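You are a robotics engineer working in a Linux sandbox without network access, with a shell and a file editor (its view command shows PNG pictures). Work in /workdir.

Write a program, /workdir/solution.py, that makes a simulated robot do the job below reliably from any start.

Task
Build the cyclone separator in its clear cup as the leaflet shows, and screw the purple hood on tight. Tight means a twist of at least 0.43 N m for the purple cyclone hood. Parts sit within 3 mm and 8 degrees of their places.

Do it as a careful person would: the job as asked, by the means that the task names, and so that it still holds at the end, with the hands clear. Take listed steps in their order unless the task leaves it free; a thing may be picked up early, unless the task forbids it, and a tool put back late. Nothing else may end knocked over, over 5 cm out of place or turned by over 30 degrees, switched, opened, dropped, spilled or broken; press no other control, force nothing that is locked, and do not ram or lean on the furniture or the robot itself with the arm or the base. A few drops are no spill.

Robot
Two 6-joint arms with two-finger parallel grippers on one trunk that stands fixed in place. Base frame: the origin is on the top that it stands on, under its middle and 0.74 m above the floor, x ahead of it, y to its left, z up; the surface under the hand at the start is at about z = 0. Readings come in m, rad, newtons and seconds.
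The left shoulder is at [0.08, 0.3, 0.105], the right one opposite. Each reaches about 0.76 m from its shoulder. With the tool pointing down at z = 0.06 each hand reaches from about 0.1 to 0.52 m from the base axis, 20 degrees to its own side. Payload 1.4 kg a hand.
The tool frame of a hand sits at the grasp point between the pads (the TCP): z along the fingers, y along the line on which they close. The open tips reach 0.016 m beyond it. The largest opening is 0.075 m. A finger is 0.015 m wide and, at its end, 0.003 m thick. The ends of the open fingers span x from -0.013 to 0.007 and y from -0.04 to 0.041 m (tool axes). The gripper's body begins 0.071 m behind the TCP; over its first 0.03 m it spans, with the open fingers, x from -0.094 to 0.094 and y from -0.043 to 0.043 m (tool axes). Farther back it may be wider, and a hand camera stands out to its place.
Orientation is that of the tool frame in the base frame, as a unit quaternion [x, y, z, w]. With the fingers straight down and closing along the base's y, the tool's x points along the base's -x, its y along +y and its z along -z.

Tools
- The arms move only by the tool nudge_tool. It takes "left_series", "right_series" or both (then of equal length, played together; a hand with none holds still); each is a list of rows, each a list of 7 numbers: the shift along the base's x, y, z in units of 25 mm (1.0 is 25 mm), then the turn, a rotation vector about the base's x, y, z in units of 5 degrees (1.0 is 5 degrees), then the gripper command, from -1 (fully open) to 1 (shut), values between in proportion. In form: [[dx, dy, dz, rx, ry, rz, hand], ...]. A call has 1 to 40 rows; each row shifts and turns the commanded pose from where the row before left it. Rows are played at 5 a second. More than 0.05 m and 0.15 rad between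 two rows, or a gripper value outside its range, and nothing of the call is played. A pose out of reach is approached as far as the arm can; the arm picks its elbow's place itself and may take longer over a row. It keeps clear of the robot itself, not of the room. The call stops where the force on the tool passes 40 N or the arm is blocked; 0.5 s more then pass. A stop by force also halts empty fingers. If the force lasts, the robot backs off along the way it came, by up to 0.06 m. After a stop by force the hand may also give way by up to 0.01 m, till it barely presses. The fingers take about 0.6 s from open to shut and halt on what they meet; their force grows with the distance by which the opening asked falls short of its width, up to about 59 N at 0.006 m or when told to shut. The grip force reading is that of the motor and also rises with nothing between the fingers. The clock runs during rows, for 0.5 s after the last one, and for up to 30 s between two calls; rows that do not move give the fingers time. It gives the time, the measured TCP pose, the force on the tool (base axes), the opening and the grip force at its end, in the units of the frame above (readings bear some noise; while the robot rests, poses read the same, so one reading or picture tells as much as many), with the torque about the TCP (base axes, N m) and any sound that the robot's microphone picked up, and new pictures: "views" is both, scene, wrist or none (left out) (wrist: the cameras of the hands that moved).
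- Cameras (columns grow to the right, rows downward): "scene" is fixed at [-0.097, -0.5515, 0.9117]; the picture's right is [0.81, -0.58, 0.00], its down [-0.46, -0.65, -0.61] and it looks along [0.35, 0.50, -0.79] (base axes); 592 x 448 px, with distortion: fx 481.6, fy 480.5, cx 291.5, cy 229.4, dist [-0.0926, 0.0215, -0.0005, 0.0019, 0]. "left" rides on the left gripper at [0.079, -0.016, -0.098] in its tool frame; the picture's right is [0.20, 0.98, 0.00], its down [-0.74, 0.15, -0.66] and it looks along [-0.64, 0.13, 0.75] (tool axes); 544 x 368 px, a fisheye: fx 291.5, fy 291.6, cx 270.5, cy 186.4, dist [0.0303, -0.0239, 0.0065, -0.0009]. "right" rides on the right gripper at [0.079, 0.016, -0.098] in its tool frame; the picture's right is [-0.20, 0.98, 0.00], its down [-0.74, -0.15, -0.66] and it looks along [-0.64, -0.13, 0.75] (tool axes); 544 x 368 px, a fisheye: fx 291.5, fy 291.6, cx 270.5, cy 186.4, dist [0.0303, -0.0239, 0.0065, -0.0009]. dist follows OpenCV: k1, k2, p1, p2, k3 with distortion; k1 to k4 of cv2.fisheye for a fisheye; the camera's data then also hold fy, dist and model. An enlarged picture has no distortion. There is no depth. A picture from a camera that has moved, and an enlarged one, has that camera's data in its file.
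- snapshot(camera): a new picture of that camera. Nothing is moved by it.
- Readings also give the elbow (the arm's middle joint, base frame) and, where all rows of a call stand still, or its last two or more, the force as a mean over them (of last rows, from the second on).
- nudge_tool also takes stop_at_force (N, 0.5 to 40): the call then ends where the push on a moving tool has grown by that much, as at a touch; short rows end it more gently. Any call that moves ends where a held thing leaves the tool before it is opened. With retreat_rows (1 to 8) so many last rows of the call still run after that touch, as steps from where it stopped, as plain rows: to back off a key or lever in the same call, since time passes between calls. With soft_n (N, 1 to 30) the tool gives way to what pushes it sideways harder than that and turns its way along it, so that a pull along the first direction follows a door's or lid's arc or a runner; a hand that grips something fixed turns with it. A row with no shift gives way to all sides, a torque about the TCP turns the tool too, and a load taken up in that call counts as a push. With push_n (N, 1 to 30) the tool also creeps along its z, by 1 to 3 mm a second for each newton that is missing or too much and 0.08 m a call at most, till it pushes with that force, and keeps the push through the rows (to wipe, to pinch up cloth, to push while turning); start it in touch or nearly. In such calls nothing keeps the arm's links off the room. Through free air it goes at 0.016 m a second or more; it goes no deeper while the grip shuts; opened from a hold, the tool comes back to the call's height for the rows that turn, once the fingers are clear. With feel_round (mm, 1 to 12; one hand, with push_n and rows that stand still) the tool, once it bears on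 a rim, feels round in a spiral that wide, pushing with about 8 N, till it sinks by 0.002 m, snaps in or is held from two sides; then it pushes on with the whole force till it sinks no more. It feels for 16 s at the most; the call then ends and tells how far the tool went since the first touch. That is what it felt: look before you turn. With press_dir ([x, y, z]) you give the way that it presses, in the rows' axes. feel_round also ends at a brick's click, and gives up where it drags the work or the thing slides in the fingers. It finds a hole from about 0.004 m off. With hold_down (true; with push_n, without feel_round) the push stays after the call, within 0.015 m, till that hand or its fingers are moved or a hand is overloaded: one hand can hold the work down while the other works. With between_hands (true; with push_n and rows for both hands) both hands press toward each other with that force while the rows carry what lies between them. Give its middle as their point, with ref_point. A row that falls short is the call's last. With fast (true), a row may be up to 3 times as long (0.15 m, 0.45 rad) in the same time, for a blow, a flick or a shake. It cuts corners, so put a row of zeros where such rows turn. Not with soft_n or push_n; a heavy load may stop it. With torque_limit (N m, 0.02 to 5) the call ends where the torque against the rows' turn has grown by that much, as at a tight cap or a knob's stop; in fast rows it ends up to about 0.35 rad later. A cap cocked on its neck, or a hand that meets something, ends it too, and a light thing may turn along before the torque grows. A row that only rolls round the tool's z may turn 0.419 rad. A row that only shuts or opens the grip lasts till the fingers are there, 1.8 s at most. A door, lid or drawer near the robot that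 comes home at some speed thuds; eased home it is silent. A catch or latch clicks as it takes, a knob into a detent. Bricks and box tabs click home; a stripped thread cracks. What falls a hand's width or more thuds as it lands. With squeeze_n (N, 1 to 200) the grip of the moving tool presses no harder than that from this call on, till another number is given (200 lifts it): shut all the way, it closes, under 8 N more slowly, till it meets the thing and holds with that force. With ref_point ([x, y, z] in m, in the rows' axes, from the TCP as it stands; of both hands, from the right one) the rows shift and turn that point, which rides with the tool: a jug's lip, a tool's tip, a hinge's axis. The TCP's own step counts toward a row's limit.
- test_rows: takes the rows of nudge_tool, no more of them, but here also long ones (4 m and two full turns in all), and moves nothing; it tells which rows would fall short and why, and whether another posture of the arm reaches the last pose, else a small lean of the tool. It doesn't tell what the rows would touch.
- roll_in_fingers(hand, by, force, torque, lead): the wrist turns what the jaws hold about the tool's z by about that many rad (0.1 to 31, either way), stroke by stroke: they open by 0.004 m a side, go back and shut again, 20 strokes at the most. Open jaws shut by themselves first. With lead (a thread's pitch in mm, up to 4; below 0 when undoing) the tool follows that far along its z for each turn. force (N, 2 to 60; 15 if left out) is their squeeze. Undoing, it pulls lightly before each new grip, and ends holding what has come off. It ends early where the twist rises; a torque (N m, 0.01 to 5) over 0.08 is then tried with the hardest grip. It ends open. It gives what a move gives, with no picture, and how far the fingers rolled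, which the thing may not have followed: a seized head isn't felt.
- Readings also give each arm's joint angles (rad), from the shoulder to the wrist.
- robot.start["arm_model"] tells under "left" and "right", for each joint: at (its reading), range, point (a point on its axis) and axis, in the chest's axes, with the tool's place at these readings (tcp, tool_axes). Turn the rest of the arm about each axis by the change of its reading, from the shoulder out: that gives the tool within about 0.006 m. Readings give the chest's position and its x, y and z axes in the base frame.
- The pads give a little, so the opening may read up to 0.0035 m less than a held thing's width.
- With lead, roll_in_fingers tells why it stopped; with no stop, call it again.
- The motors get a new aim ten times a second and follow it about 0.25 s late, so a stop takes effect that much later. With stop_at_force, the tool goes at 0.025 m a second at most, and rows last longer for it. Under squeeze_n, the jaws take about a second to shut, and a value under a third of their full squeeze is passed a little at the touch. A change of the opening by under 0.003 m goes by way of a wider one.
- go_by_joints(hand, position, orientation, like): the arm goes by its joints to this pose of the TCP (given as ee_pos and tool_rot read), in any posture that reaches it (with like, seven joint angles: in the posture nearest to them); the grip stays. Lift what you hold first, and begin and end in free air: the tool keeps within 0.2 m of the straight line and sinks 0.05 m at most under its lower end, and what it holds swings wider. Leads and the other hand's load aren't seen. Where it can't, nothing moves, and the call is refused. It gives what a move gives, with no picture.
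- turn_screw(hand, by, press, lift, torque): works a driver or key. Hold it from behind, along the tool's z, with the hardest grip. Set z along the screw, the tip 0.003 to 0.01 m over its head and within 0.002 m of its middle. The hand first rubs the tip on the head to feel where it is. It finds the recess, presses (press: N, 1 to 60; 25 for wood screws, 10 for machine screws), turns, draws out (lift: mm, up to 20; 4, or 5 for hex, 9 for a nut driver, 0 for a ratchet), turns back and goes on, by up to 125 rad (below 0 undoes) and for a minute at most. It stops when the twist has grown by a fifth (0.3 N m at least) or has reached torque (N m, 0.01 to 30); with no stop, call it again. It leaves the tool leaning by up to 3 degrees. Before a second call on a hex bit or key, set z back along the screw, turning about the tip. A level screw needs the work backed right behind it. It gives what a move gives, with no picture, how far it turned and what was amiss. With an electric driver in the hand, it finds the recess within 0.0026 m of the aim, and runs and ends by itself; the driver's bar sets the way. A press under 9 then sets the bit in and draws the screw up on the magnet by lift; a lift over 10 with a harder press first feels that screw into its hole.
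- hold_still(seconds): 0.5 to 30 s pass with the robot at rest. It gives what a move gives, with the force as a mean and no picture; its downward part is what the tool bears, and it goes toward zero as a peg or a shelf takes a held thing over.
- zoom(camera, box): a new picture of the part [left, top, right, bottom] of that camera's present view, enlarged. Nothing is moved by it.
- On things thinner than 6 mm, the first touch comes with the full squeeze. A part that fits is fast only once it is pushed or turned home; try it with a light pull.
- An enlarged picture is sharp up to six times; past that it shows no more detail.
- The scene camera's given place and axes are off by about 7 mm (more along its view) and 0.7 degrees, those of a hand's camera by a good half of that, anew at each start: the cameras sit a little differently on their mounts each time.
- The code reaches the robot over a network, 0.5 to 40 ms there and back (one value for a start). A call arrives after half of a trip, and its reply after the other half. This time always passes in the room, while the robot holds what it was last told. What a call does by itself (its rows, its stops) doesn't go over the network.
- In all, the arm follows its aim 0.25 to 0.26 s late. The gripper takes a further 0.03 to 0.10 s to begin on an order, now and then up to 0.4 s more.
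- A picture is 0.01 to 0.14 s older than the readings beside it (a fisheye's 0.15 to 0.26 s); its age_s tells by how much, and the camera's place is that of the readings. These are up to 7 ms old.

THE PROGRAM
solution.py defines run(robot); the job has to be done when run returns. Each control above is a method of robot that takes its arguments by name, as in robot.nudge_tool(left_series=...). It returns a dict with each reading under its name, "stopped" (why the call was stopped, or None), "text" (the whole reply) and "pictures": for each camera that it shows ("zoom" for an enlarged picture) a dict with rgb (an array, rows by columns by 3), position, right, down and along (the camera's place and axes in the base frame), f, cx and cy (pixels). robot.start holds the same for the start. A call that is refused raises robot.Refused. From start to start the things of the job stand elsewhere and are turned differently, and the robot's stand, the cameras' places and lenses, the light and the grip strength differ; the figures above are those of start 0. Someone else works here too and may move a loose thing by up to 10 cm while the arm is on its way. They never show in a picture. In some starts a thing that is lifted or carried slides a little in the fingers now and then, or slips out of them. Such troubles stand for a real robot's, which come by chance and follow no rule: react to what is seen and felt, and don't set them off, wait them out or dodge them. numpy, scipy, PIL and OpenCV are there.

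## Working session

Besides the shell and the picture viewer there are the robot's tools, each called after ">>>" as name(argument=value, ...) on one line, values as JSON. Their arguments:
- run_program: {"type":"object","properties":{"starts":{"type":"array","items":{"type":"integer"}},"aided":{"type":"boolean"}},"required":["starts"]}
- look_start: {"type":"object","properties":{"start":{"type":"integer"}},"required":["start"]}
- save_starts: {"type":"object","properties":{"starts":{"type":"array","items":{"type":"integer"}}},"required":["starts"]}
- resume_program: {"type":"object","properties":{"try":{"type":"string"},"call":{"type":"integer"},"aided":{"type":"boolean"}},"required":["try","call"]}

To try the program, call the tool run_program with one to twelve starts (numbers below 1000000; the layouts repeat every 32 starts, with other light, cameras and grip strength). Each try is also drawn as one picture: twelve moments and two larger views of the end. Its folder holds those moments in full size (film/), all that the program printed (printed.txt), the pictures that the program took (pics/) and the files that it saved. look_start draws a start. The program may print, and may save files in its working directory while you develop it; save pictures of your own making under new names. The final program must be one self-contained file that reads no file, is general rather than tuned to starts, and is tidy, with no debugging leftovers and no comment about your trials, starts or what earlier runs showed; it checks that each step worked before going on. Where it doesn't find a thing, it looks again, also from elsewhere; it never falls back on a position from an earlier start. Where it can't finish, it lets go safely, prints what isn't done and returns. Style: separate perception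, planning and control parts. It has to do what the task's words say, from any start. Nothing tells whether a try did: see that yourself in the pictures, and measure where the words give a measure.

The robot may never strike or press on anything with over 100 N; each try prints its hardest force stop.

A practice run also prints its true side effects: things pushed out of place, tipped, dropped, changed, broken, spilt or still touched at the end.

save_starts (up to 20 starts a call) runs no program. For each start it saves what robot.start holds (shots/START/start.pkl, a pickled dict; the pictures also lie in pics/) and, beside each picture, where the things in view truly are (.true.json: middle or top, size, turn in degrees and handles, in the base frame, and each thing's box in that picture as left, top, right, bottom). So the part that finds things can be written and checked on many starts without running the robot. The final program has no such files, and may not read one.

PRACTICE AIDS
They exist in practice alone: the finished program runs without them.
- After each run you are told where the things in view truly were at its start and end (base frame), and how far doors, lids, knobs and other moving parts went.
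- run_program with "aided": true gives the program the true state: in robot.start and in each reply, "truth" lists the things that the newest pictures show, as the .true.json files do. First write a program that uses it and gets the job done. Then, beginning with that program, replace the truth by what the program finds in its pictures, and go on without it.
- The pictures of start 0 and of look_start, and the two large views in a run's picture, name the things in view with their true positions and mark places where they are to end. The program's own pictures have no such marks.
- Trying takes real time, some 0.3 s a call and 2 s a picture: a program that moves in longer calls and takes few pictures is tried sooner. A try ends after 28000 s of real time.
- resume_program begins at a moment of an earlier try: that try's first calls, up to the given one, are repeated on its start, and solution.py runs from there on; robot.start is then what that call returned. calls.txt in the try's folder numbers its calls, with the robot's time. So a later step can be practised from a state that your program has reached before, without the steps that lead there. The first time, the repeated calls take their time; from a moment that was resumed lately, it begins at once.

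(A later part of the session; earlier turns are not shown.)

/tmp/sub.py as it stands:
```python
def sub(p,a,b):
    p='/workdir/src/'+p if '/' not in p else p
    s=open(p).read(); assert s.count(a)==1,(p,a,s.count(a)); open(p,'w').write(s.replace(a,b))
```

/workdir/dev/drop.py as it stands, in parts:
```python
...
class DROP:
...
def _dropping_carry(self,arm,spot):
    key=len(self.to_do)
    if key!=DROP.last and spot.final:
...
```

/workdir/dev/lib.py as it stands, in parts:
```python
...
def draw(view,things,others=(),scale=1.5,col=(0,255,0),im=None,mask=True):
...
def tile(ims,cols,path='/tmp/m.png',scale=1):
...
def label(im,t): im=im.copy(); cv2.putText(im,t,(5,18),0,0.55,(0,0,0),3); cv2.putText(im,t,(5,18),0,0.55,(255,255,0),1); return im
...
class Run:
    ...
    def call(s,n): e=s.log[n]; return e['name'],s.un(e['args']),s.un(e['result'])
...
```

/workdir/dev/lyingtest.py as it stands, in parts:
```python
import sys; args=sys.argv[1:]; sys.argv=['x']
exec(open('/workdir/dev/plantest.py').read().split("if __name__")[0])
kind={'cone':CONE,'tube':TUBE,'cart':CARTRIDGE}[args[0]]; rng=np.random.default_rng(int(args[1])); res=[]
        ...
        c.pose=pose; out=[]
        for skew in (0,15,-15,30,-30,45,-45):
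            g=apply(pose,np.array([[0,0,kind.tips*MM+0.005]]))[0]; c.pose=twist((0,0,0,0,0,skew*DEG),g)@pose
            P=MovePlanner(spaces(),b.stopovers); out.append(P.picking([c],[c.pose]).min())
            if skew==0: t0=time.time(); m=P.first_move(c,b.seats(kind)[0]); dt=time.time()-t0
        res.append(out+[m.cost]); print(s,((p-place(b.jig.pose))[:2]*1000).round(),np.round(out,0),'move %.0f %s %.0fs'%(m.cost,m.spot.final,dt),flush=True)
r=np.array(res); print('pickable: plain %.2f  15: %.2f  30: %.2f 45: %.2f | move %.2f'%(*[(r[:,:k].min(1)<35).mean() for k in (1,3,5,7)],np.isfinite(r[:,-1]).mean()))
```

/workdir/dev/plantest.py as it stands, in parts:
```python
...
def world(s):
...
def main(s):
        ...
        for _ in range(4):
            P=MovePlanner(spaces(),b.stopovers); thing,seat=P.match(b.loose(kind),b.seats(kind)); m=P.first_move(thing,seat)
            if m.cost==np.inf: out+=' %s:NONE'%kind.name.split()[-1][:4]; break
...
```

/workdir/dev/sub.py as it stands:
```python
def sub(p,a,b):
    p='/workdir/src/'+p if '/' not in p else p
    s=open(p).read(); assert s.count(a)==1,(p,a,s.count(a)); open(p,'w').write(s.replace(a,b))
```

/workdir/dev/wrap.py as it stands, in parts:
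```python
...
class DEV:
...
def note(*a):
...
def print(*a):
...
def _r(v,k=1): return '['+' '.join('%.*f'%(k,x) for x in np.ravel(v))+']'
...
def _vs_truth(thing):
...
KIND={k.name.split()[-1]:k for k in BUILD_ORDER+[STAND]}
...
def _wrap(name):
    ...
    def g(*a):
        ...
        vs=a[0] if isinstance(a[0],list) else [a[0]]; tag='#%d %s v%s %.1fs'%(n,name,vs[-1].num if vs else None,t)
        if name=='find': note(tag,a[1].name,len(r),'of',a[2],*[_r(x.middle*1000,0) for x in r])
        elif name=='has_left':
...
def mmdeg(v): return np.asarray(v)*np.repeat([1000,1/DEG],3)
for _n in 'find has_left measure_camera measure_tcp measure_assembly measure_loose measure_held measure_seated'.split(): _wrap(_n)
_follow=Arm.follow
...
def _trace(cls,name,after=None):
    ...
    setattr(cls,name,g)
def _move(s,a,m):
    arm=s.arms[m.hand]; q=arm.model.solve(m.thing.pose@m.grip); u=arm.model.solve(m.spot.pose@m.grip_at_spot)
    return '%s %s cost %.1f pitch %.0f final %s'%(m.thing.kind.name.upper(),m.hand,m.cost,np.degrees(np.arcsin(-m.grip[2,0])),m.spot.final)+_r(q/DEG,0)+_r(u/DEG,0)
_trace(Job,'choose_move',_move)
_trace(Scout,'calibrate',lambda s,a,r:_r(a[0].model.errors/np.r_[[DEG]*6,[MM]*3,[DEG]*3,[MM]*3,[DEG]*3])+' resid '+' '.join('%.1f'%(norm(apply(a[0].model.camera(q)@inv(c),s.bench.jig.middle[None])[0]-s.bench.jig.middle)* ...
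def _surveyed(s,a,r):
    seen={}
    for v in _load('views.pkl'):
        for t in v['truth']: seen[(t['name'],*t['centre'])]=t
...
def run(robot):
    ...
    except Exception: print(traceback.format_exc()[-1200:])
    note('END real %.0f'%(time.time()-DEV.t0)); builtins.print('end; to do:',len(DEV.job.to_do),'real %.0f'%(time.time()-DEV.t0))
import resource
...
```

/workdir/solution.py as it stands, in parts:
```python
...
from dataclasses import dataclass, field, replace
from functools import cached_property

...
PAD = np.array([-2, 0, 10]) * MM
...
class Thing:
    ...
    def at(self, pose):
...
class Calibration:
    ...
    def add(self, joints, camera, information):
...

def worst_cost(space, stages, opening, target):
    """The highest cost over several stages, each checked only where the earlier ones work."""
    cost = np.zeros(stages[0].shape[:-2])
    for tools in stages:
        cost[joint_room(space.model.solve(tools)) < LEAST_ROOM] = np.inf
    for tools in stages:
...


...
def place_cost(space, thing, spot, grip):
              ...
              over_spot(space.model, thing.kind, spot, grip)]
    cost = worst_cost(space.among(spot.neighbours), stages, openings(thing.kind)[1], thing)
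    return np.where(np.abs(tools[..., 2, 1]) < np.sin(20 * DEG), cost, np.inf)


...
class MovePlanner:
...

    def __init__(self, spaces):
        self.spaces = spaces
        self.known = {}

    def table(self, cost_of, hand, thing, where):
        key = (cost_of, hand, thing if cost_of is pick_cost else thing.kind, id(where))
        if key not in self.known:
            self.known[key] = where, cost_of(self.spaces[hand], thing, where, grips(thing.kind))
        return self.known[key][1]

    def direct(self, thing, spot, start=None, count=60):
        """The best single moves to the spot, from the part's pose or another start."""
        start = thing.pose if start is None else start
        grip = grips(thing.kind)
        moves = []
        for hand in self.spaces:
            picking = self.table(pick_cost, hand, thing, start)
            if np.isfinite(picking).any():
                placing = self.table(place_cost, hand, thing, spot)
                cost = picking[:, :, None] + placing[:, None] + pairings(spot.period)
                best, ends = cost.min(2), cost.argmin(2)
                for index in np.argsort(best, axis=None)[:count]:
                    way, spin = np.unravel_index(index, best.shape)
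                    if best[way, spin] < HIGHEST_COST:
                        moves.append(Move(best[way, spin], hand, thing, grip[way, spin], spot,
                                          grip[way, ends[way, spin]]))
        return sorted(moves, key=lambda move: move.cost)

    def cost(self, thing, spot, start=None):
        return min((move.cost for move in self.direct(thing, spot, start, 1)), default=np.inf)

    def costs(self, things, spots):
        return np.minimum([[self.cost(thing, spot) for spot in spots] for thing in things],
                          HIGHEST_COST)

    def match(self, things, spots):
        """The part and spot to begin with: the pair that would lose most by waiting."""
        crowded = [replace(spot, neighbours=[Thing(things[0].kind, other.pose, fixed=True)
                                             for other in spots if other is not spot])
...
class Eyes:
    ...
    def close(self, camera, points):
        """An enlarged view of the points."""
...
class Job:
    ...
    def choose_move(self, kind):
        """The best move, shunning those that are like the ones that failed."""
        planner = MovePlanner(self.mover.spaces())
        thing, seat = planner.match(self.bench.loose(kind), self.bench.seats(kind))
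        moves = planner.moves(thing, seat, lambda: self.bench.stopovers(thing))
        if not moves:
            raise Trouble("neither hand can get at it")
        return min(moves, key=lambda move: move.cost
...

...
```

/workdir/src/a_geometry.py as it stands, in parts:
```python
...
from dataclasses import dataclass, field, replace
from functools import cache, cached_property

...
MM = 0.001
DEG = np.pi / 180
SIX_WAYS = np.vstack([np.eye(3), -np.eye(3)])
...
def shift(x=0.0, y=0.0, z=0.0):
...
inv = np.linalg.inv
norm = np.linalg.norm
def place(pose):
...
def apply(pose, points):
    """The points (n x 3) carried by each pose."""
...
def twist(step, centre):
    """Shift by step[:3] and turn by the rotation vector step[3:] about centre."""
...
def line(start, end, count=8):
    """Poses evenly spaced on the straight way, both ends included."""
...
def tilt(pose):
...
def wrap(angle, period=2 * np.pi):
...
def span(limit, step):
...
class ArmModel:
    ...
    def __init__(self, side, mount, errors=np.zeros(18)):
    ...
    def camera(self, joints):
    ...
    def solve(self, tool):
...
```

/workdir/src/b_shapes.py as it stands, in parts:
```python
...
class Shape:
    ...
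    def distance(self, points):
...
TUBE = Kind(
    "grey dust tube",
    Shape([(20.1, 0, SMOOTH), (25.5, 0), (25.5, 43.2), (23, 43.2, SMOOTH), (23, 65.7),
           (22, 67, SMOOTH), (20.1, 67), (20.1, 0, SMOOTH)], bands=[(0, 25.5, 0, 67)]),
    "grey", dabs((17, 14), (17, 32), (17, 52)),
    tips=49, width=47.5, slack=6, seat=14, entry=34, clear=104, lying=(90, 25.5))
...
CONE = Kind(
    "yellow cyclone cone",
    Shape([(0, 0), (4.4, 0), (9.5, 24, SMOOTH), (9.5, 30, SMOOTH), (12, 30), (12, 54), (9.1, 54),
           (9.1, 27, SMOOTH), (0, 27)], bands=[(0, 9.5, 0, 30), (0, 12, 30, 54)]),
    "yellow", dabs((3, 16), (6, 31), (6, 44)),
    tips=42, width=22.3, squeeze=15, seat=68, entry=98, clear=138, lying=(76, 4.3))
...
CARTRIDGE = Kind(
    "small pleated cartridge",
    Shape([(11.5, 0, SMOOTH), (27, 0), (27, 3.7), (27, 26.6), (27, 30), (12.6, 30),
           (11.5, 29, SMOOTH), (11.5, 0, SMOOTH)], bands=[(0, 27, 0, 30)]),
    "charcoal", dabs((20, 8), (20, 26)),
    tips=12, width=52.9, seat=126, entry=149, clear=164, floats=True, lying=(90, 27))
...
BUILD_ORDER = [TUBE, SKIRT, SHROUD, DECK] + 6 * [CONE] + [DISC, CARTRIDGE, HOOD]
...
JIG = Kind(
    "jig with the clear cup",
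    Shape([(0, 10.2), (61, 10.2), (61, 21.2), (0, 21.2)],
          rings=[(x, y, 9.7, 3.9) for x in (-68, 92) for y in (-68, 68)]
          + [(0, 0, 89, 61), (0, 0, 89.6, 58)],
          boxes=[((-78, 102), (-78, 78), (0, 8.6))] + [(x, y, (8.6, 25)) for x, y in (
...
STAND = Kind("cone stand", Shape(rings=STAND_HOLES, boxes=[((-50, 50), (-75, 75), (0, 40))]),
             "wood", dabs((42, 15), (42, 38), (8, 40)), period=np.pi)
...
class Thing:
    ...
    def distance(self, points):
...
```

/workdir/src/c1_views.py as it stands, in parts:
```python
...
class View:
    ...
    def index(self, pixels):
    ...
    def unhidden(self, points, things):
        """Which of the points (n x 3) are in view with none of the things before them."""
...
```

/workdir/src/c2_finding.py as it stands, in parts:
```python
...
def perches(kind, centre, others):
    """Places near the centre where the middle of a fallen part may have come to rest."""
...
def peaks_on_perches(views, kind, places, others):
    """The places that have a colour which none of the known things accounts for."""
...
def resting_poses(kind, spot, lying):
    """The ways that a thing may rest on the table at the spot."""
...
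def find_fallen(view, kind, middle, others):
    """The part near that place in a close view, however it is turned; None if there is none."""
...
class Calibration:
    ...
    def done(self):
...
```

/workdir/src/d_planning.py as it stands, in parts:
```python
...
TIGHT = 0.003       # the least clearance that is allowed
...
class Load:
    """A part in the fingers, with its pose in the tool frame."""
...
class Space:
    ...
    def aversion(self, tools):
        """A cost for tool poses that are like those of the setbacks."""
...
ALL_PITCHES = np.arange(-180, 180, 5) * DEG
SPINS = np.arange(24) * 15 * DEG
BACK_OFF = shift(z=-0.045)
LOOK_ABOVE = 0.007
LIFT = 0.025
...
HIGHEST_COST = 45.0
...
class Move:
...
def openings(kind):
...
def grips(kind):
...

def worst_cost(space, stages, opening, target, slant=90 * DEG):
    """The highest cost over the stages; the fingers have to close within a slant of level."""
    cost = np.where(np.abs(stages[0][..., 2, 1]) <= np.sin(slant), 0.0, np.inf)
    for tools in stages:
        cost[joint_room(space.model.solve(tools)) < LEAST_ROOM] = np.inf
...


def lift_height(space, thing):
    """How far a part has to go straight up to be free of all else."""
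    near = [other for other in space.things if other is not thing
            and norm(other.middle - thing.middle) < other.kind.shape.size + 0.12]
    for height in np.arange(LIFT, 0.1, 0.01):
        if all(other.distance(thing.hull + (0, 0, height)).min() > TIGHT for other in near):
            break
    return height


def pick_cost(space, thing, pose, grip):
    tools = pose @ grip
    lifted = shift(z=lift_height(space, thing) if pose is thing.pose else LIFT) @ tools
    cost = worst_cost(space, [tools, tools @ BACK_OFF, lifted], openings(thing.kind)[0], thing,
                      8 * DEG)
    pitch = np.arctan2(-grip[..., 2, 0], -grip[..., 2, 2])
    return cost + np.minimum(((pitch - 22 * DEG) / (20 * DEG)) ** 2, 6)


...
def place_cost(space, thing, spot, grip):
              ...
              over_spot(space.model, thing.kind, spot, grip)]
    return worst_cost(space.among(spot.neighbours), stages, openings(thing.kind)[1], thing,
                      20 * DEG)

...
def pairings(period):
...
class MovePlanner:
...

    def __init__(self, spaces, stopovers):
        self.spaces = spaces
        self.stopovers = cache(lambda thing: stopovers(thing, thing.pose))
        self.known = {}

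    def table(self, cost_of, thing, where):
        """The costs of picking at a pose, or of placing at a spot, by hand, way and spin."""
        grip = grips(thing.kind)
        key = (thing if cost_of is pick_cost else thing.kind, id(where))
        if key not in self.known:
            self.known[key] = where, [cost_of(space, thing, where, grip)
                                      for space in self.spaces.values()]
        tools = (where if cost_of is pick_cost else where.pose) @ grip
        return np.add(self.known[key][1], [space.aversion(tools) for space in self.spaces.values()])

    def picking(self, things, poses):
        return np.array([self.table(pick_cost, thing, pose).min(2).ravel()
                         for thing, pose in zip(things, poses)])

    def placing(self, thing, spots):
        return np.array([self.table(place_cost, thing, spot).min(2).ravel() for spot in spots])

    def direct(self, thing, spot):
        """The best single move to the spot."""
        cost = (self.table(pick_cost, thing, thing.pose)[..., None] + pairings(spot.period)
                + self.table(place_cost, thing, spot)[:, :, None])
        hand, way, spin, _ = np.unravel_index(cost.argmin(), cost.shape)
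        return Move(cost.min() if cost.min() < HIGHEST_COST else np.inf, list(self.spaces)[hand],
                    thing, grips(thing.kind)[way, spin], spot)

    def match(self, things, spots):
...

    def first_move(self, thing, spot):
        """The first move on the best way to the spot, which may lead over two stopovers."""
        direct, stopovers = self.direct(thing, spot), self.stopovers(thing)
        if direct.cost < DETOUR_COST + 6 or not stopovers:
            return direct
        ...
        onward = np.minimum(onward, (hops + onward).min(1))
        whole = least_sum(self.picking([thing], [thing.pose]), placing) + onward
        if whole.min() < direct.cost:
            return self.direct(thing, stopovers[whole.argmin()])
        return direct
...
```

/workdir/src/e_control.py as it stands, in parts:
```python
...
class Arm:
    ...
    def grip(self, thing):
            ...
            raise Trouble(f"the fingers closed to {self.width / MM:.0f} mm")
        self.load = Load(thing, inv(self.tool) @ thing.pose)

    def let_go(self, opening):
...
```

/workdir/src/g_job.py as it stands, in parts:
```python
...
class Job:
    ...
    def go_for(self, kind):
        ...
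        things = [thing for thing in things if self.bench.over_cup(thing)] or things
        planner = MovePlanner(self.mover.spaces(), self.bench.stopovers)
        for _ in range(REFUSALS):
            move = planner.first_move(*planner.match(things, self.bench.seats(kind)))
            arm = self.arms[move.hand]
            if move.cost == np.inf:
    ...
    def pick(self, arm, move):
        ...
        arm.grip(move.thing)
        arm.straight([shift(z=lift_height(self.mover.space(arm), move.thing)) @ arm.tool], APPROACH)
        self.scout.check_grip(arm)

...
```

```bash
cd /workdir
cat > dev/lyingtest2.py <<'EOF'
import sys; args=sys.argv[1:]; sys.argv=['x']
exec(open('/workdir/dev/plantest.py').read().split("if __name__")[0])
kind={'cone':CONE,'tube':TUBE,'cart':CARTRIDGE}[args[0]]; rng=np.random.default_rng(int(args[1])); res=[]
def cost(sp,c,pose,g,slant,opening,back=0.045):
    tools=pose@g
    return worst_cost(sp,[tools,tools@shift(z=-back),shift(z=LIFT)@tools],opening,c,slant*DEG).min()
for s in map(int,args[2:]):
    b,M,park,spaces=world(s); n=BUILD_ORDER.index(kind)+(3 if kind is CONE else 0)
    for k in BUILD_ORDER[:n]:
        if not b.loose(k): continue
        t=b.loose(k)[0]; t.pose,t.fixed=b.seats(k)[0].pose,True; b.things=b.but(t)+[t]
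    c=b.loose(kind)[0]; start=c.middle*(1,1,0)
    for i in range(6):
        while True:
            f=rng.random(); p=start*(1-f)+f*place(b.jig.pose)+np.r_[rng.normal(0,0.05,2),0]
            pose=resting_poses(kind,p,True)[rng.integers(24)]
            if b.jig.distance(np.array([p+(0,0,0.004)]))[0]<-0.002: pose=shift(z=0.0086)@pose
            h=apply(pose,kind.shape.hull)
            if norm(p[:2]-place(b.jig.pose)[:2])>0.07 and all(o.distance(h).min()>-0.001 for o in b.but(c)+b.surroundings): break
        c.pose=pose; g0=apply(pose,np.array([[0,0,kind.tips*MM]]))[0]; G=grips(kind); op=openings(kind)[0]
        def best(skews,slant,G=G,op=op): return min(cost(sp,c,twist((0,0,0,0,0,k*DEG),g0)@pose,G,slant,op) for k in skews for sp in spaces().values())
        out=[best([0],8)]
        if out[0]<30: out*=8
        else:
            S=(0,15,-15,30,-30,45,-45)
            out+=[best([0],31),best([0],31,op=op-0.012),best(S[:5],8),best(S,8),best(S[:5],31),best(S,31),best(S+(60,-60,75,-75,90),31)]
            print(s,((p-place(b.jig.pose))[:2]*1000).round(),np.round(np.minimum(out,999),0),flush=True)
        res.append(out)
print('plain, slant, slant+narrow, skew30, skew45, skew30+slant, skew45+slant, skew90+slant',(np.array(res)<35).mean(0).round(2))
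EOF
(python3 dev/lyingtest2.py cone 0 0 1 2 3 4 5 6 7 > /tmp/p1.txt 2>&1 & python3 dev/lyingtest2.py cone 1 8 10 11 12 13 14 15 > /tmp/p2.txt 2>&1; wait); cat /tmp/p1.txt /tmp/p2.txt; grep -h "left the tool\|slipped" runs/02[3-9]_start*/notes.txt | grep PRINT | cut -c1-140; grep -h DROP runs/027_start*/notes.txt | cut -c1-140
```

```text
0 [ 61. -72.] [999. 195.  16.   1.   1.   1.   1.   1.]
0 [  64. -175.] [999. 999. 126. 999. 999. 999.  24.   2.]
0 [ 112. -224.] [999.  60. 202.  18.   5.   8.   3.   1.]
0 [  68. -161.] [999. 999. 999. 999. 294. 999.  42.   6.]
0 [  61. -193.] [999. 999. 999. 999. 999. 999. 999.  12.]
1 [214. -70.] [999. 907.  49.   7.   7.   7.   7.   7.]
2 [-61. -89.] [999. 999. 999. 999. 999. 999. 999. 999.]
3 [ 89. -34.] [999. 999.  10. 999. 999.  39.  39.   1.]
3 [ 94. -40.] [999.  18.   4.  14.   3.   1.   1.   1.]
4 [ 78. -61.] [999.   9.   1.   0.   0.   0.   0.   0.]
5 [-72. -96.] [999. 999. 215. 999. 208. 999. 208.   3.]
5 [-92.  21.] [999. 999. 999. 999.  46. 999.   7.   1.]
5 [ -62. -113.] [999. 999. 999. 999.  66.  28.   4.   2.]
5 [ -71. -109.] [999. 999. 999. 999. 999. 999. 999.   4.]
6 [-102.   -3.] [999. 999. 999. 999.   8.   6.   6.   0.]
plain, slant, slant+narrow, skew30, skew45, skew30+slant, skew45+slant, skew90+slant [0.69 0.73 0.77 0.79 0.81 0.83 0.88 0.98]
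8 [  0. 104.] [999. 999. 247. 999.   2.  23.   1.   0.]
8 [-92. -31.] [999. 306. 999.  10.  10.  10.  10.   8.]
10 [214. -92.] [999. 999. 163.  13.   8.   7.   7.   7.]
11 [123. -73.] [999.  17. 199.  17.   5.   5.   5.   5.]
11 [  77. -100.] [999. 999. 999. 999. 633. 999. 633.  70.]
11 [ 115. -102.] [999. 999. 999. 999.  40. 999.  40.   3.]
11 [ 87. -52.] [999. 999. 999. 146. 146.  41.  41.  41.]
12 [  71. -203.] [999. 999. 999.  30.  30.  30.  30.  30.]
12 [  50. -348.] [999. 999. 196. 201.   7. 201.   7.   1.]
13 [-138.  -11.] [999.   7.   7. 999.   6.   7.   6.   1.]
13 [-134.  -53.] [999. 999.   2.   2.   2.   1.   1.   1.]
13 [-58. -89.] [999. 999. 999. 999. 999. 999. 999. 388.]
14 [134.  19.] [999. 999. 239. 999. 373. 143.   5.   1.]
14 [104. -78.] [999. 999. 859. 620.  13.  17.   4.   3.]
15 [129.  14.] [999.  36. 116. 999.  13.   5.   3.   3.]
15 [52. 65.] [999. 999.  79. 999. 999.  21.   2.   1.]
15 [  92. -137.] [999. 999. 999. 999.  42. 999.  42.   8.]
plain, slant, slant+narrow, skew30, skew45, skew30+slant, skew45+slant, skew90+slant [0.6  0.64 0.64 0.71 0.83 0.83 0.88 0.93]
 176.3 PRINT The yellow cyclone cone: the left arm was stopped: stopped in row 5 (left hand): the held thing left the tool; the commanded po
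 155.9 PRINT The mesh shroud: the left arm was stopped: stopped in row 8 (left hand): the held thing left the tool; the commanded pose is no
 139.1 PRINT The mesh shroud: the left arm was stopped: stopped in row 9 (left hand): the held thing left the tool; the commanded pose is no
 458.7 PRINT The small pleated cartridge: the right arm was stopped: stopped in row 9 (right hand): the held thing left the tool; the comman
 611.7 PRINT The yellow cyclone cone: the right arm was stopped: stopped in row 5 (right hand): the held thing left the tool; the commanded 
  85.9 DROP tube f0.68 from [40 5 117] -> tube [209 37 26] tilt 90;
 131.7 DROP cone f0.42 from [-102 -20 107] -> deck [163 376 10] tilt 0; cone [-121 -14 10] tilt 77;
 157.5 DROP cone f0.16 from [-57 149 60] -> deck [163 376 10] tilt 0; cone [-64 163 27] tilt 0;
 181.3 DROP cone f0.32 from [-108 -113 88] -> deck [163 376 10] tilt 0; cone [-135 -128 27] tilt 0;
 204.1 DROP cone f0.34 from [-115 -105 129] -> deck [163 376 10] tilt 0; cone [-131 -116 27] tilt 0;
 228.3 DROP cone f0.50 from [-46 -52 127] -> deck [163 376 10] tilt 0; cone [-35 -101 10] tilt 77;
 253.6 DROP cone f0.83 from [30 15 138] -> deck [163 376 10] tilt 0; cone [24 19 41] tilt 0;
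 279.7 DROP disc f0.72 from [9 -7 153] -> deck [163 376 10] tilt 0; cone [24 19 41] tilt 0; disc [112 -108 20] tilt 151;
 308.2 DROP cartridge f0.66 from [56 -116 129] -> deck [163 376 10] tilt 0; cone [24 19 41] tilt 0; disc [106 -103 20] tilt 151; cartridge [
 336.9 DROP hood f0.65 from [136 -105 209] -> tube [197 125 26] tilt 90; deck [163 376 10] tilt 0; cone [24 19 41] tilt 0; disc [179 -85 20]
  96.9 DROP tube f0.81 from [-7 5 101] -> tube [4 -19 54] tilt 123;
 174.8 DROP cone f0.56 from [-89 -52 131] -> tube [4 -19 54] tilt 123; deck [221 322 10] tilt 0; cone [-123 -41 10] tilt 77;
 212.0 DROP cone f0.28 from [-115 -111 132] -> tube [4 -19 54] tilt 123; deck [221 322 10] tilt 0; cone [-118 -119 27] tilt 0;
 255.2 DROP cone f0.10 from [-67 -287 73] -> tube [4 -19 54] tilt 123; deck [221 322 10] tilt 0; cone [-69 -288 27] tilt 0;
 297.0 DROP cone f0.51 from [-3 -162 144] -> tube [4 -19 54] tilt 123; deck [221 322 10] tilt 0; cone [-7 -183 67] tilt 0;
 338.4 DROP cone f0.05 from [91 -108 71] -> tube [4 -19 54] tilt 123; deck [221 322 10] tilt 0; cone [90 -114 27] tilt 0; cone [-7 -183 67] 
 378.5 DROP cone f0.75 from [9 -39 131] -> tube [4 -19 54] tilt 123; deck [221 322 10] tilt 0; cone [70 -121 10] tilt 77; cone [-7 -183 67] 
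 402.6 DROP disc f0.96 from [-2 2 136] -> tube [-10 -22 52] tilt 87; deck [221 322 10] tilt 0; cone [70 -121 10] tilt 77; cone [-7 -183 67] 
 425.6 DROP cartridge f0.48 from [96 -147 118] -> tube [-10 -22 52] tilt 87; deck [221 322 10] tilt 0; cone [70 -121 10] tilt 77; cone [-7 -
 452.5 DROP hood f0.79 from [58 -33 178] -> tube [-10 -22 52] tilt 87; deck [221 322 10] tilt 0; cone [204 -41 10] tilt 77; cone [-7 -183 67
  97.5 DROP tube f0.59 from [6 68 128] -> tube [52 153 34] tilt 180;
 184.5 DROP cone f0.55 from [22 37 187] -> deck [157 331 10] tilt 0; cone [-33 1 24] tilt 77;
 221.7 DROP cone f0.48 from [3 104 111] -> deck [157 331 10] tilt 0; cone [-33 1 24] tilt 77; cone [15 103 10] tilt 77;
 249.2 DROP cone f0.75 from [-20 -14 137] -> deck [157 331 10] tilt 0; cone [6 28 33] tilt 105; cone [-33 1 24] tilt 77;
 285.3 DROP cone f0.22 from [147 -39 97] -> deck [157 331 10] tilt 0; cone [6 28 33] tilt 105; cone [-33 1 24] tilt 77; cone [132 -51 10] ti
 321.4 DROP cone f0.27 from [107 -204 74] -> deck [157 331 10] tilt 0; cone [6 28 33] tilt 105; cone [-33 1 24] tilt 77; cone [109 -244 27] 
 360.9 DROP cone f0.72 from [29 -54 131] -> deck [157 331 10] tilt 0; cone [6 28 33] tilt 105; cone [-33 1 24] tilt 77; cone [56 -96 10] til
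 380.9 DROP disc f0.38 from [101 -113 142] -> deck [157 331 10] tilt 0; cone [6 28 33] tilt 105; cone [-33 1 24] tilt 77; disc [111 -138 18]
 402.8 DROP cartridge f0.09 from [-111 -345 49] -> deck [157 331 10] tilt 0; cone [6 28 33] tilt 105; cone [-33 1 24] tilt 77; cartridge [-1
 424.4 DROP hood f0.34 from [192 -215 109] -> deck [157 331 10] tilt 0; cone [6 28 33] tilt 105; cone [-33 1 24] tilt 77; hood [194 -247 53]
  89.4 DROP tube f0.52 from [80 110 118] ->
 151.7 DROP cone f0.48 from [-5 89 119] -> deck [230 354 10] tilt 0; cone [-5 93 27] tilt 0;
 191.2 DROP cone f0.42 from [-114 -57 109] -> deck [230 354 10] tilt 0; cone [-138 -70 27] tilt 0;
 213.7 DROP cone f0.22 from [-136 -65 75] -> deck [230 354 10] tilt 0; cone [-139 -66 27] tilt 0;
 235.5 DROP cone f0.06 from [-137 -63 75] -> deck [230 354 10] tilt 0; cone [-139 -64 27] tilt 0;
 257.5 DROP cone f0.22 from [-137 -62 75] -> deck [230 354 10] tilt 0; cone [-138 -64 27] tilt 0;
 279.4 DROP cone f0.16 from [-138 -66 72] -> deck [230 354 10] tilt 0; cone [-139 -64 27] tilt 0;
 306.7 DROP disc f0.58 from [60 -74 128] -> deck [230 354 10] tilt 0; disc [84 -99 31] tilt 24;
 360.6 DROP hood f1.00 from [-0 0 198] -> deck [230 354 10] tilt 0; disc [84 -99 31] tilt 24; hood [-21 -7 129] tilt 22;
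  88.6 DROP tube f0.48 from [90 -10 125] -> tube [187 -53 34] tilt 180;
 161.2 DROP cone f0.68 from [47 12 136] -> deck [128 355 10] tilt 0; cone [71 -6 98] tilt 0;
 196.9 DROP cone f0.70 from [55 -31 131] -> deck [128 355 10] tilt 0; cone [108 -54 17] tilt 102; cone [71 -6 98] tilt 0;
 233.1 DROP cone f0.06 from [-123 62 76] -> deck [128 355 10] tilt 0; cone [-124 61 27] tilt 0; cone [71 -6 98] tilt 0;
 263.2 DROP cone f0.41 from [-85 72 126] -> deck [128 355 10] tilt 0; cone [-111 46 10] tilt 77; cone [71 -6 98] tilt 0;
 288.3 DROP cone f0.29 from [-114 29 101] -> deck [128 355 10] tilt 0; cone [-143 41 11] tilt 77; cone [71 -6 98] tilt 0;
 323.7 DROP disc f0.07 from [129 -130 57] -> deck [128 355 10] tilt 0; cone [71 -6 98] tilt 0; disc [130 -135 18] tilt 0;
 356.9 DROP hood f0.91 from [-3 3 180] -> deck [128 355 10] tilt 0; hood [-25 -2 121] tilt 106; cone [139 80 10] tilt 77;
  96.9 DROP tube f0.92 from [5 -3 105] -> tube [0 0 48] tilt 0;
 164.4 DROP cone f0.73 from [22 0 137] -> tube [-1 1 48] tilt 0; deck [166 343 10] tilt 0; cone [30 -19 41] tilt 1;
 205.9 DROP cone f0.11 from [-160 7 71] -> tube [-1 1 48] tilt 0; deck [166 343 10] tilt 0; cone [-165 6 27] tilt 0; cone [30 -19 41] tilt 1
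 245.7 DROP cone f0.72 from [-42 -12 133] -> tube [0 1 48] tilt 0; deck [166 343 10] tilt 0; cone [-36 -21 41] tilt 0; cone [30 -19 41] tilt
 293.2 DROP cone f0.99 from [-5 -36 137] -> tube [0 1 48] tilt 0; deck [166 343 10] tilt 0; cone [-37 4 24] tilt 77; cone [-11 -39 24] tilt 
 337.1 DROP cone f0.38 from [103 -205 76] -> tube [0 1 48] tilt 0; deck [166 343 10] tilt 0; cone [-37 4 24] tilt 77; cone [106 -236 27] til
 376.9 DROP cone f0.78 from [7 -39 138] -> tube [0 1 48] tilt 0; deck [166 343 10] tilt 0; cone [-37 4 24] tilt 77; cone [21 -92 15] tilt 97
 409.9 DROP disc f0.81 from [10 0 139] -> tube [0 1 48] tilt 0; deck [166 343 10] tilt 0; cone [-37 4 24] tilt 77; cone [21 -92 15] tilt 97;
 440.8 DROP cartridge f0.29 from [-95 -118 107] -> tube [0 1 48] tilt 0; deck [166 343 10] tilt 0; cone [-37 4 24] tilt 77; cone [21 -92 15]
 468.3 DROP hood f0.53 from [134 -108 143] -> tube [0 1 48] tilt 0; deck [166 343 10] tilt 0; cone [-37 4 24] tilt 77; cone [-11 -39 24] til
  90.3 DROP tube f0.30 from [140 98 141] -> tube [195 53 26] tilt 90;
 158.6 DROP cone f0.54 from [-54 -77 166] -> deck [225 360 10] tilt 0; cone [-107 -54 10] tilt 77;
  90.0 DROP tube f0.09 from [-101 39 64] -> tube [-153 28 26] tilt 90; cone [-218 67 10] tilt 77;
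 147.7 DROP cone f0.61 from [41 -88 113] -> deck [263 375 10] tilt 0; cone [58 -116 27] tilt 0;
 181.4 DROP cone f0.54 from [-68 -57 112] -> deck [263 375 10] tilt 0; cone [-88 -78 27] tilt 0;
 214.9 DROP cone f0.55 from [23 -50 140] -> deck [263 375 10] tilt 0; cone [37 -63 36] tilt 0;
 251.7 DROP cone f0.49 from [-66 -43 125] -> deck [263 375 10] tilt 0; cone [37 -63 36] tilt 0; cone [-93 -35 10] tilt 77;
 277.9 DROP cone f0.33 from [96 -5 149] -> deck [263 375 10] tilt 0; cone [37 -63 36] tilt 0; cone [186 71 10] tilt 77;
 311.0 DROP cone f0.65 from [3 -79 143] -> deck [263 375 10] tilt 0; cone [37 -63 36] tilt 0; cone [21 -95 10] tilt 77;
 332.3 DROP disc f0.12 from [154 -142 67] -> deck [263 375 10] tilt 0; cone [37 -63 36] tilt 0; cone [21 -95 10] tilt 77; disc [149 -143 18]
 359.8 DROP hood f0.15 from [226 -334 80] -> deck [263 375 10] tilt 0; cone [37 -63 36] tilt 0; cone [21 -95 10] tilt 77; hood [220 -330 53]
```

```bash
cd /workdir; cat > /tmp/edit.py <<'EOF'
exec(open('dev/sub.py').read())
sub('d_planning.py','''def worst_cost(space, stages, opening, target, slant=90 * DEG):
    """The highest cost over the stages; the fingers have to close within a slant of level."""
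    cost = np.where(np.abs(stages[0][..., 2, 1]) <= np.sin(slant), 0.0, np.inf)
''','''def worst_cost(space, stages, opening, target):
    """The highest cost over the stages; the fingers should close along a level line."""
    slant = np.abs(stages[0][..., 2, 1])
    cost = np.where(slant < np.sin(31 * DEG), (slant / 0.2) ** 2, np.inf)
''')
sub('d_planning.py','''def lift_height(space, thing):
    """How far a part has to go straight up to be free of all else."""
    near = [other for other in space.things if other is not thing
            and norm(other.middle - thing.middle) < other.kind.shape.size + 0.12]
    for height in np.arange(LIFT, 0.1, 0.01):
        if all(other.distance(thing.hull + (0, 0, height)).min() > TIGHT for other in near):
''','''def lift_height(space, thing, pose):
    """How far a part has to go straight up from the pose to be free of all else."""
    hull = thing.at(pose).hull
    near = [other for other in space.things if other is not thing
            and norm(other.middle - place(pose)) < other.kind.shape.size + 0.15]
    for height in np.arange(LIFT, 0.1, 0.01):
        if all(other.distance(hull + (0, 0, height)).min() > TIGHT for other in near):
''')
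sub('d_planning.py','''    lifted = shift(z=lift_height(space, thing) if pose is thing.pose else LIFT) @ tools
    cost = worst_cost(space, [tools, tools @ BACK_OFF, lifted], openings(thing.kind)[0], thing,
                      8 * DEG)
''','''    lifted = shift(z=lift_height(space, thing, pose)) @ tools
    cost = worst_cost(space, [tools, tools @ BACK_OFF, lifted], openings(thing.kind)[0], thing)
''')
sub('d_planning.py','''openings(thing.kind)[1], thing,
                      20 * DEG)''','''openings(thing.kind)[1], thing)''')
sub('d_planning.py','''SPINS = np.arange(24) * 15 * DEG
''','''SPINS = np.arange(24) * 15 * DEG
SKEWS = span(45, 15) * DEG
''')
sub('d_planning.py','''    def __init__(self, spaces, stopovers):
        self.spaces = spaces
        self.stopovers = cache(lambda thing: stopovers(thing, thing.pose))
        self.known = {}

    def table(self, cost_of, thing, where):
        """The costs of picking at a pose, or of placing at a spot, by hand, way and spin."""
        grip = grips(thing.kind)
        key = (thing if cost_of is pick_cost else thing.kind, id(where))
        if key not in self.known:
            self.known[key] = where, [cost_of(space, thing, where, grip)
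                                      for space in self.spaces.values()]
        tools = (where if cost_of is pick_cost else where.pose) @ grip
        return np.add(self.known[key][1], [space.aversion(tools) for space in self.spaces.values()])

    def picking(self, things, poses):
        return np.array([self.table(pick_cost, thing, pose).min(2).ravel()
                         for thing, pose in zip(things, poses)])

    def placing(self, thing, spots):
        return np.array([self.table(place_cost, thing, spot).min(2).ravel() for spot in spots])

    def direct(self, thing, spot):
        """The best single move to the spot."""
        cost = (self.table(pick_cost, thing, thing.pose)[..., None] + pairings(spot.period)
                + self.table(place_cost, thing, spot)[:, :, None])
        hand, way, spin, _ = np.unravel_index(cost.argmin(), cost.shape)
        return Move(cost.min() if cost.min() < HIGHEST_COST else np.inf, list(self.spaces)[hand],
                    thing, grips(thing.kind)[way, spin], spot)
''','''    def __init__(self, spaces):
        self.spaces = spaces
        self.known = {}

    def table(self, cost_of, thing, where):
        """The costs of picking at a pose, or of placing at a spot, by hand, way and spin."""
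        grip, picks = grips(thing.kind), cost_of is pick_cost
        pose = where if picks else where.pose
        key = (pose.tobytes(), thing if picks else len(where.neighbours))
        if key not in self.known:
            self.known[key] = [cost_of(space, thing, where, grip) for space in self.spaces.values()]
        return np.add(self.known[key],
                      [space.aversion(pose @ grip) for space in self.spaces.values()])

    def picking(self, things, poses):
        return np.array([self.table(pick_cost, thing, pose).min(2).ravel()
                         for thing, pose in zip(things, poses)])

    def placing(self, thing, spots):
        return np.array([self.table(place_cost, thing, spot).min(2).ravel() for spot in spots])

    def pose_to_grip(self, thing):
        """A lying part that is hard to get at is gripped askew, and turns as the fingers close."""
        if tilt(thing.pose) < 45 * DEG:
            return thing.pose
        pivot = place(thing.pose @ shift(z=thing.kind.tips * MM))
        poses = twist(np.outer(SKEWS, (0, 0, 0, 0, 0, 1)), pivot) @ thing.pose
        return poses[(self.picking(itertools.repeat(thing), poses).min(1)
                      + 20 * np.abs(SKEWS)).argmin()]

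    def direct(self, thing, pose, spot):
        """The best single move from the pose to the spot."""
        cost = (self.table(pick_cost, thing, pose)[..., None] + pairings(spot.period)
                + self.table(place_cost, thing, spot)[:, :, None])
        hand, way, spin, _ = np.unravel_index(cost.argmin(), cost.shape)
        return Move(cost.min() if cost.min() < HIGHEST_COST else np.inf, list(self.spaces)[hand],
                    thing, inv(thing.pose) @ pose @ grips(thing.kind)[way, spin], spot)
''')
sub('d_planning.py','''    def first_move(self, thing, spot):
        """The first move on the best way to the spot, which may lead over two stopovers."""
        direct, stopovers = self.direct(thing, spot), self.stopovers(thing)
''','''    def first_move(self, thing, spot, stopovers):
        """The first move on the best way to the spot, which may lead over two stopovers."""
        pose = self.pose_to_grip(thing)
        direct = self.direct(thing, pose, spot)
''')
sub('d_planning.py','''self.picking([thing], [thing.pose]), placing) + onward
        if whole.min() < direct.cost:
            return self.direct(thing, stopovers[whole.argmin()])''','''self.picking([thing], [pose]), placing) + onward
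        if whole.min() < direct.cost:
            return self.direct(thing, pose, stopovers[whole.argmin()])''')
sub('a_geometry.py','from functools import cache, cached_property','from functools import cached_property')
sub('g_job.py','''        planner = MovePlanner(self.mover.spaces(), self.bench.stopovers)
        for _ in range(REFUSALS):
            move = planner.first_move(*planner.match(things, self.bench.seats(kind)))
''','''        planner = MovePlanner(self.mover.spaces())
        for _ in range(REFUSALS):
            thing, seat = planner.match(things, self.bench.seats(kind))
            move = planner.first_move(thing, seat, self.bench.stopovers(thing, thing.pose))
''')
sub('g_job.py','''        arm.straight([shift(z=lift_height(self.mover.space(arm), move.thing)) @ arm.tool], APPROACH)
''','''        height = lift_height(self.mover.space(arm), move.thing, move.thing.pose)
        arm.straight([shift(z=height) @ arm.tool], APPROACH)
''')
sub('e_control.py','''        self.load = Load(thing, inv(self.tool) @ thing.pose)
''','''        pose = inv(self.tool) @ thing.pose
        across = np.cross((0, 1, 0), pose[:3, 2])       # the pads turn its axis square to them
        squaring = np.r_[0, 0, 0, across / norm(across) * np.arcsin(pose[1, 2])]
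        self.load = Load(thing, twist(squaring, PAD) @ pose)
''')
sub('/workdir/dev/plantest.py','MovePlanner(spaces(),b.stopovers)','MovePlanner(spaces())')
sub('/workdir/dev/plantest.py','m=P.first_move(thing,seat)','m=P.first_move(thing,seat,b.stopovers(thing,thing.pose))')
sub('/workdir/dev/lyingtest.py','MovePlanner(spaces(),b.stopovers)','MovePlanner(spaces())')
sub('/workdir/dev/lyingtest.py','P.first_move(c,b.seats(kind)[0])','P.first_move(c,b.seats(kind)[0],b.stopovers(c,c.pose))')
sub('/workdir/dev/lyingtest.py','for skew in (0,15,-15,30,-30,45,-45):','for skew in (0,):')
sub('/workdir/dev/lyingtest.py','res.append(out+[m.cost])','res.append(out*7+[m.cost])')
# wrapper
W='/workdir/dev/wrap.py'
sub(W,'''        if name=='find': note(tag,a[1].name,len(r),'of',a[2],*[_r(x.middle*1000,0) for x in r])''','''        if name=='find': note(tag,a[1].name,len(r),'of',a[2],'least %.2f'%a[5],*[_r(x.middle*1000,0)+(_vs_truth(x) if DEV.job.bench.lost else '') for x in r])
        elif name=='find_fallen': note(tag,a[1].name,'near',_r(a[2]*1000,0),'->',r and _vs_truth(r))''')
sub(W,"'find has_left ","'find find_fallen has_left ")
sub(W,'''def _move(s,a,m):
    arm=s.arms[m.hand]; q=arm.model.solve(m.thing.pose@m.grip); u=arm.model.solve(m.spot.pose@m.grip_at_spot)
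    return '%s %s cost %.1f pitch %.0f final %s'%(m.thing.kind.name.upper(),m.hand,m.cost,np.degrees(np.arcsin(-m.grip[2,0])),m.spot.final)+_r(q/DEG,0)+_r(u/DEG,0)
_trace(Job,'choose_move',_move)
''','''def _move(s,a,m):
    q=s.spaces[m.hand].model.solve(m.tool)
    return 'MOVE %s %s cost %.1f pitch %.0f skew %.0f final %s'%(m.thing.kind.name.upper(),m.hand,m.cost,np.degrees(np.arctan2(-m.grip[2,0],-m.grip[2,2])),np.degrees(np.arcsin(m.grip[2,1])),m.spot.final)+_r(q/DEG,0)+' to'+_r(place(m.spot.pose)*1000,0)
_trace(MovePlanner,'first_move',_move)
_trace(Scout,'inspect',lambda s,a,r:'None' if r is None else 'fixed %s off %s '%(r.fixed,_r((r.middle-a[1].at(a[2].pose).middle)*1000))+_vs_truth(r))
_trace(Scout,'look_at',lambda s,a,r:r[0].name+' camera '+_r(place(r[0].model.camera(r[0].joints))*1000,0))
_trace(Screwing,'tighten',lambda s,a,r:'turned %.0f last %.2f base %.2f'%(s.turned/DEG,s.moments[-1],np.median(s.moments[:12])))
''')
sub(W,"len(DEV.job.to_do)","len(DEV.job.bench.to_do),'tight',DEV.job.tight")
sub('/workdir/dev/drop.py','len(self.to_do)','len(self.bench.to_do)')
EOF
python3 /tmp/edit.py && ./build.sh dev; cat dev/digest.py; python3 -m pyflakes solution.py 2>&1 | head; (python3 dev/lyingtest.py cone 0 0 1 2 3 4 5 > /tmp/p1.txt 2>&1 & python3 dev/plantest.py 0 2 4 9 10 13 15 > /tmp/p2.txt 2>&1; wait); grep -h "move inf\|pickable\|Error" /tmp/p1.txt; cat /tmp/p2.txt
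```

```text
2592 solution.py
"""one-screen summary of dev runs"""
import sys,glob,re
for d in [d for n in sys.argv[1:] for d in sorted(glob.glob('/workdir/runs/%03d_start%s'%(int(n.split('.')[0]),n.split('.')[1] if '.' in n else '*')))]:
    L=open(d+'/notes.txt').read().split('\n'); print('#####',d.split('/')[-1])
    cur=''; 
    for l in L:
        t=l.split(); 
        if len(t)<2 or 'head pan' in l or "['stops so far" in l: continue
        s=None
        if '== calibrate' in l: s='cal resid '+l.split('resid')[1]
        elif '== survey' in l: s=' '.join(t[:1]+t[2:])
        elif l.startswith('         ') and 'err' in l:
            e=[abs(float(x)) for x in re.search(r'err\[(.*?)\]',l).group(1).split()]
            if max(e)>8: s=l.strip()
        elif 'choose_move' in l: m=re.search(r'(\w+) (left|right) cost (\S+) pitch (\S+) final (\w)',l); print(cur) if cur else 0; cur='%s %s %s c%s p%s%s'%(t[0],m.group(1),m.group(2)[0],m.group(3),m.group(4),'' if m.group(5)=='T' else ' STOPOVER')
        elif re.search('measure_(loose|held|seated|assembly)',l):
            m=re.search(r'#(\d+) measure_(\w).* sup (\S+)',l); e=re.search(r'err\[(.*?)\]',l); mv=re.search(r'move[ds] \[(.*?)\]',l)
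            mv=[float(x) for x in mv.group(1).split()]; big=max(map(abs,mv[:3]))
            cur+=' |%s%s'%(m.group(2),m.group(3)[1:4])
            em=max(abs(float(x)) for x in e.group(1).split()) if e else 0
            if float(m.group(3))<0.52 and m.group(2)!='a' or em>3.5 or big>(6 if m.group(2)=='l' else 3): cur+='(#%s mv%s err%s)'%(m.group(1),mv,'['+e.group(1)+']' if e else '')
            if m.group(2)=='s': tr=re.search(r'true\[(.*?)\]',l); cur+=' '+(tr.group(1) if tr else '')
        elif '== lower' in l: cur+=' |%s z%s'%(t[-3][0],t[-1])
        elif re.search('PRINT|>>|END|LEFT',l): s=l.strip()[:220]
        elif 'test_rows' in l: cur+='^'
        if s:
            if cur: print(cur); cur=''
            print(s)
    mz=[re.search(r'Mz (\S+)',l).group(1) for l in L if 'v0.20T' in l]; print('Mz',len(mz),' '.join(mz[-8:]))
python3.13: No module named pyflakes
0 [  68. -161.] [inf] move inf True 5s
0 [  61. -193.] [inf] move inf True 5s
2 [-61. -89.] [inf] move inf True 5s
3 [ 89. -34.] [inf] move inf True 5s
5 [-72. -96.] [inf] move inf True 4s
5 [ -71. -109.] [inf] move inf True 6s
pickable: plain 0.67  15: 0.67  30: 0.67 45: 0.67 | move 0.83
L0  [292.  65.] r1 l1 r1 l1 l7 r12 screw left 21 9s
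L2  [292. -85.] r1 l2 r1 r1 r9 r11 screw right 21 9s
L4  [292. -35.] r1 l0 l0 r7 l7 l15> l11 screw right 21 14s
L9  [242. -85.] r1 r0 l0 r7 l7 cone:missing screw left 21 7s
L10 [ 292. -335.] r0 r1 r1 r7 r8 r10 screw right 17 6s
L13 [ 292. -335.] r1 r2 r1 r7 r9 r11 screw right 17 6s
L15 [292. -85.] r1 r1 l2 r0 l7 r7 cart:l5 screw right 21 8s
```

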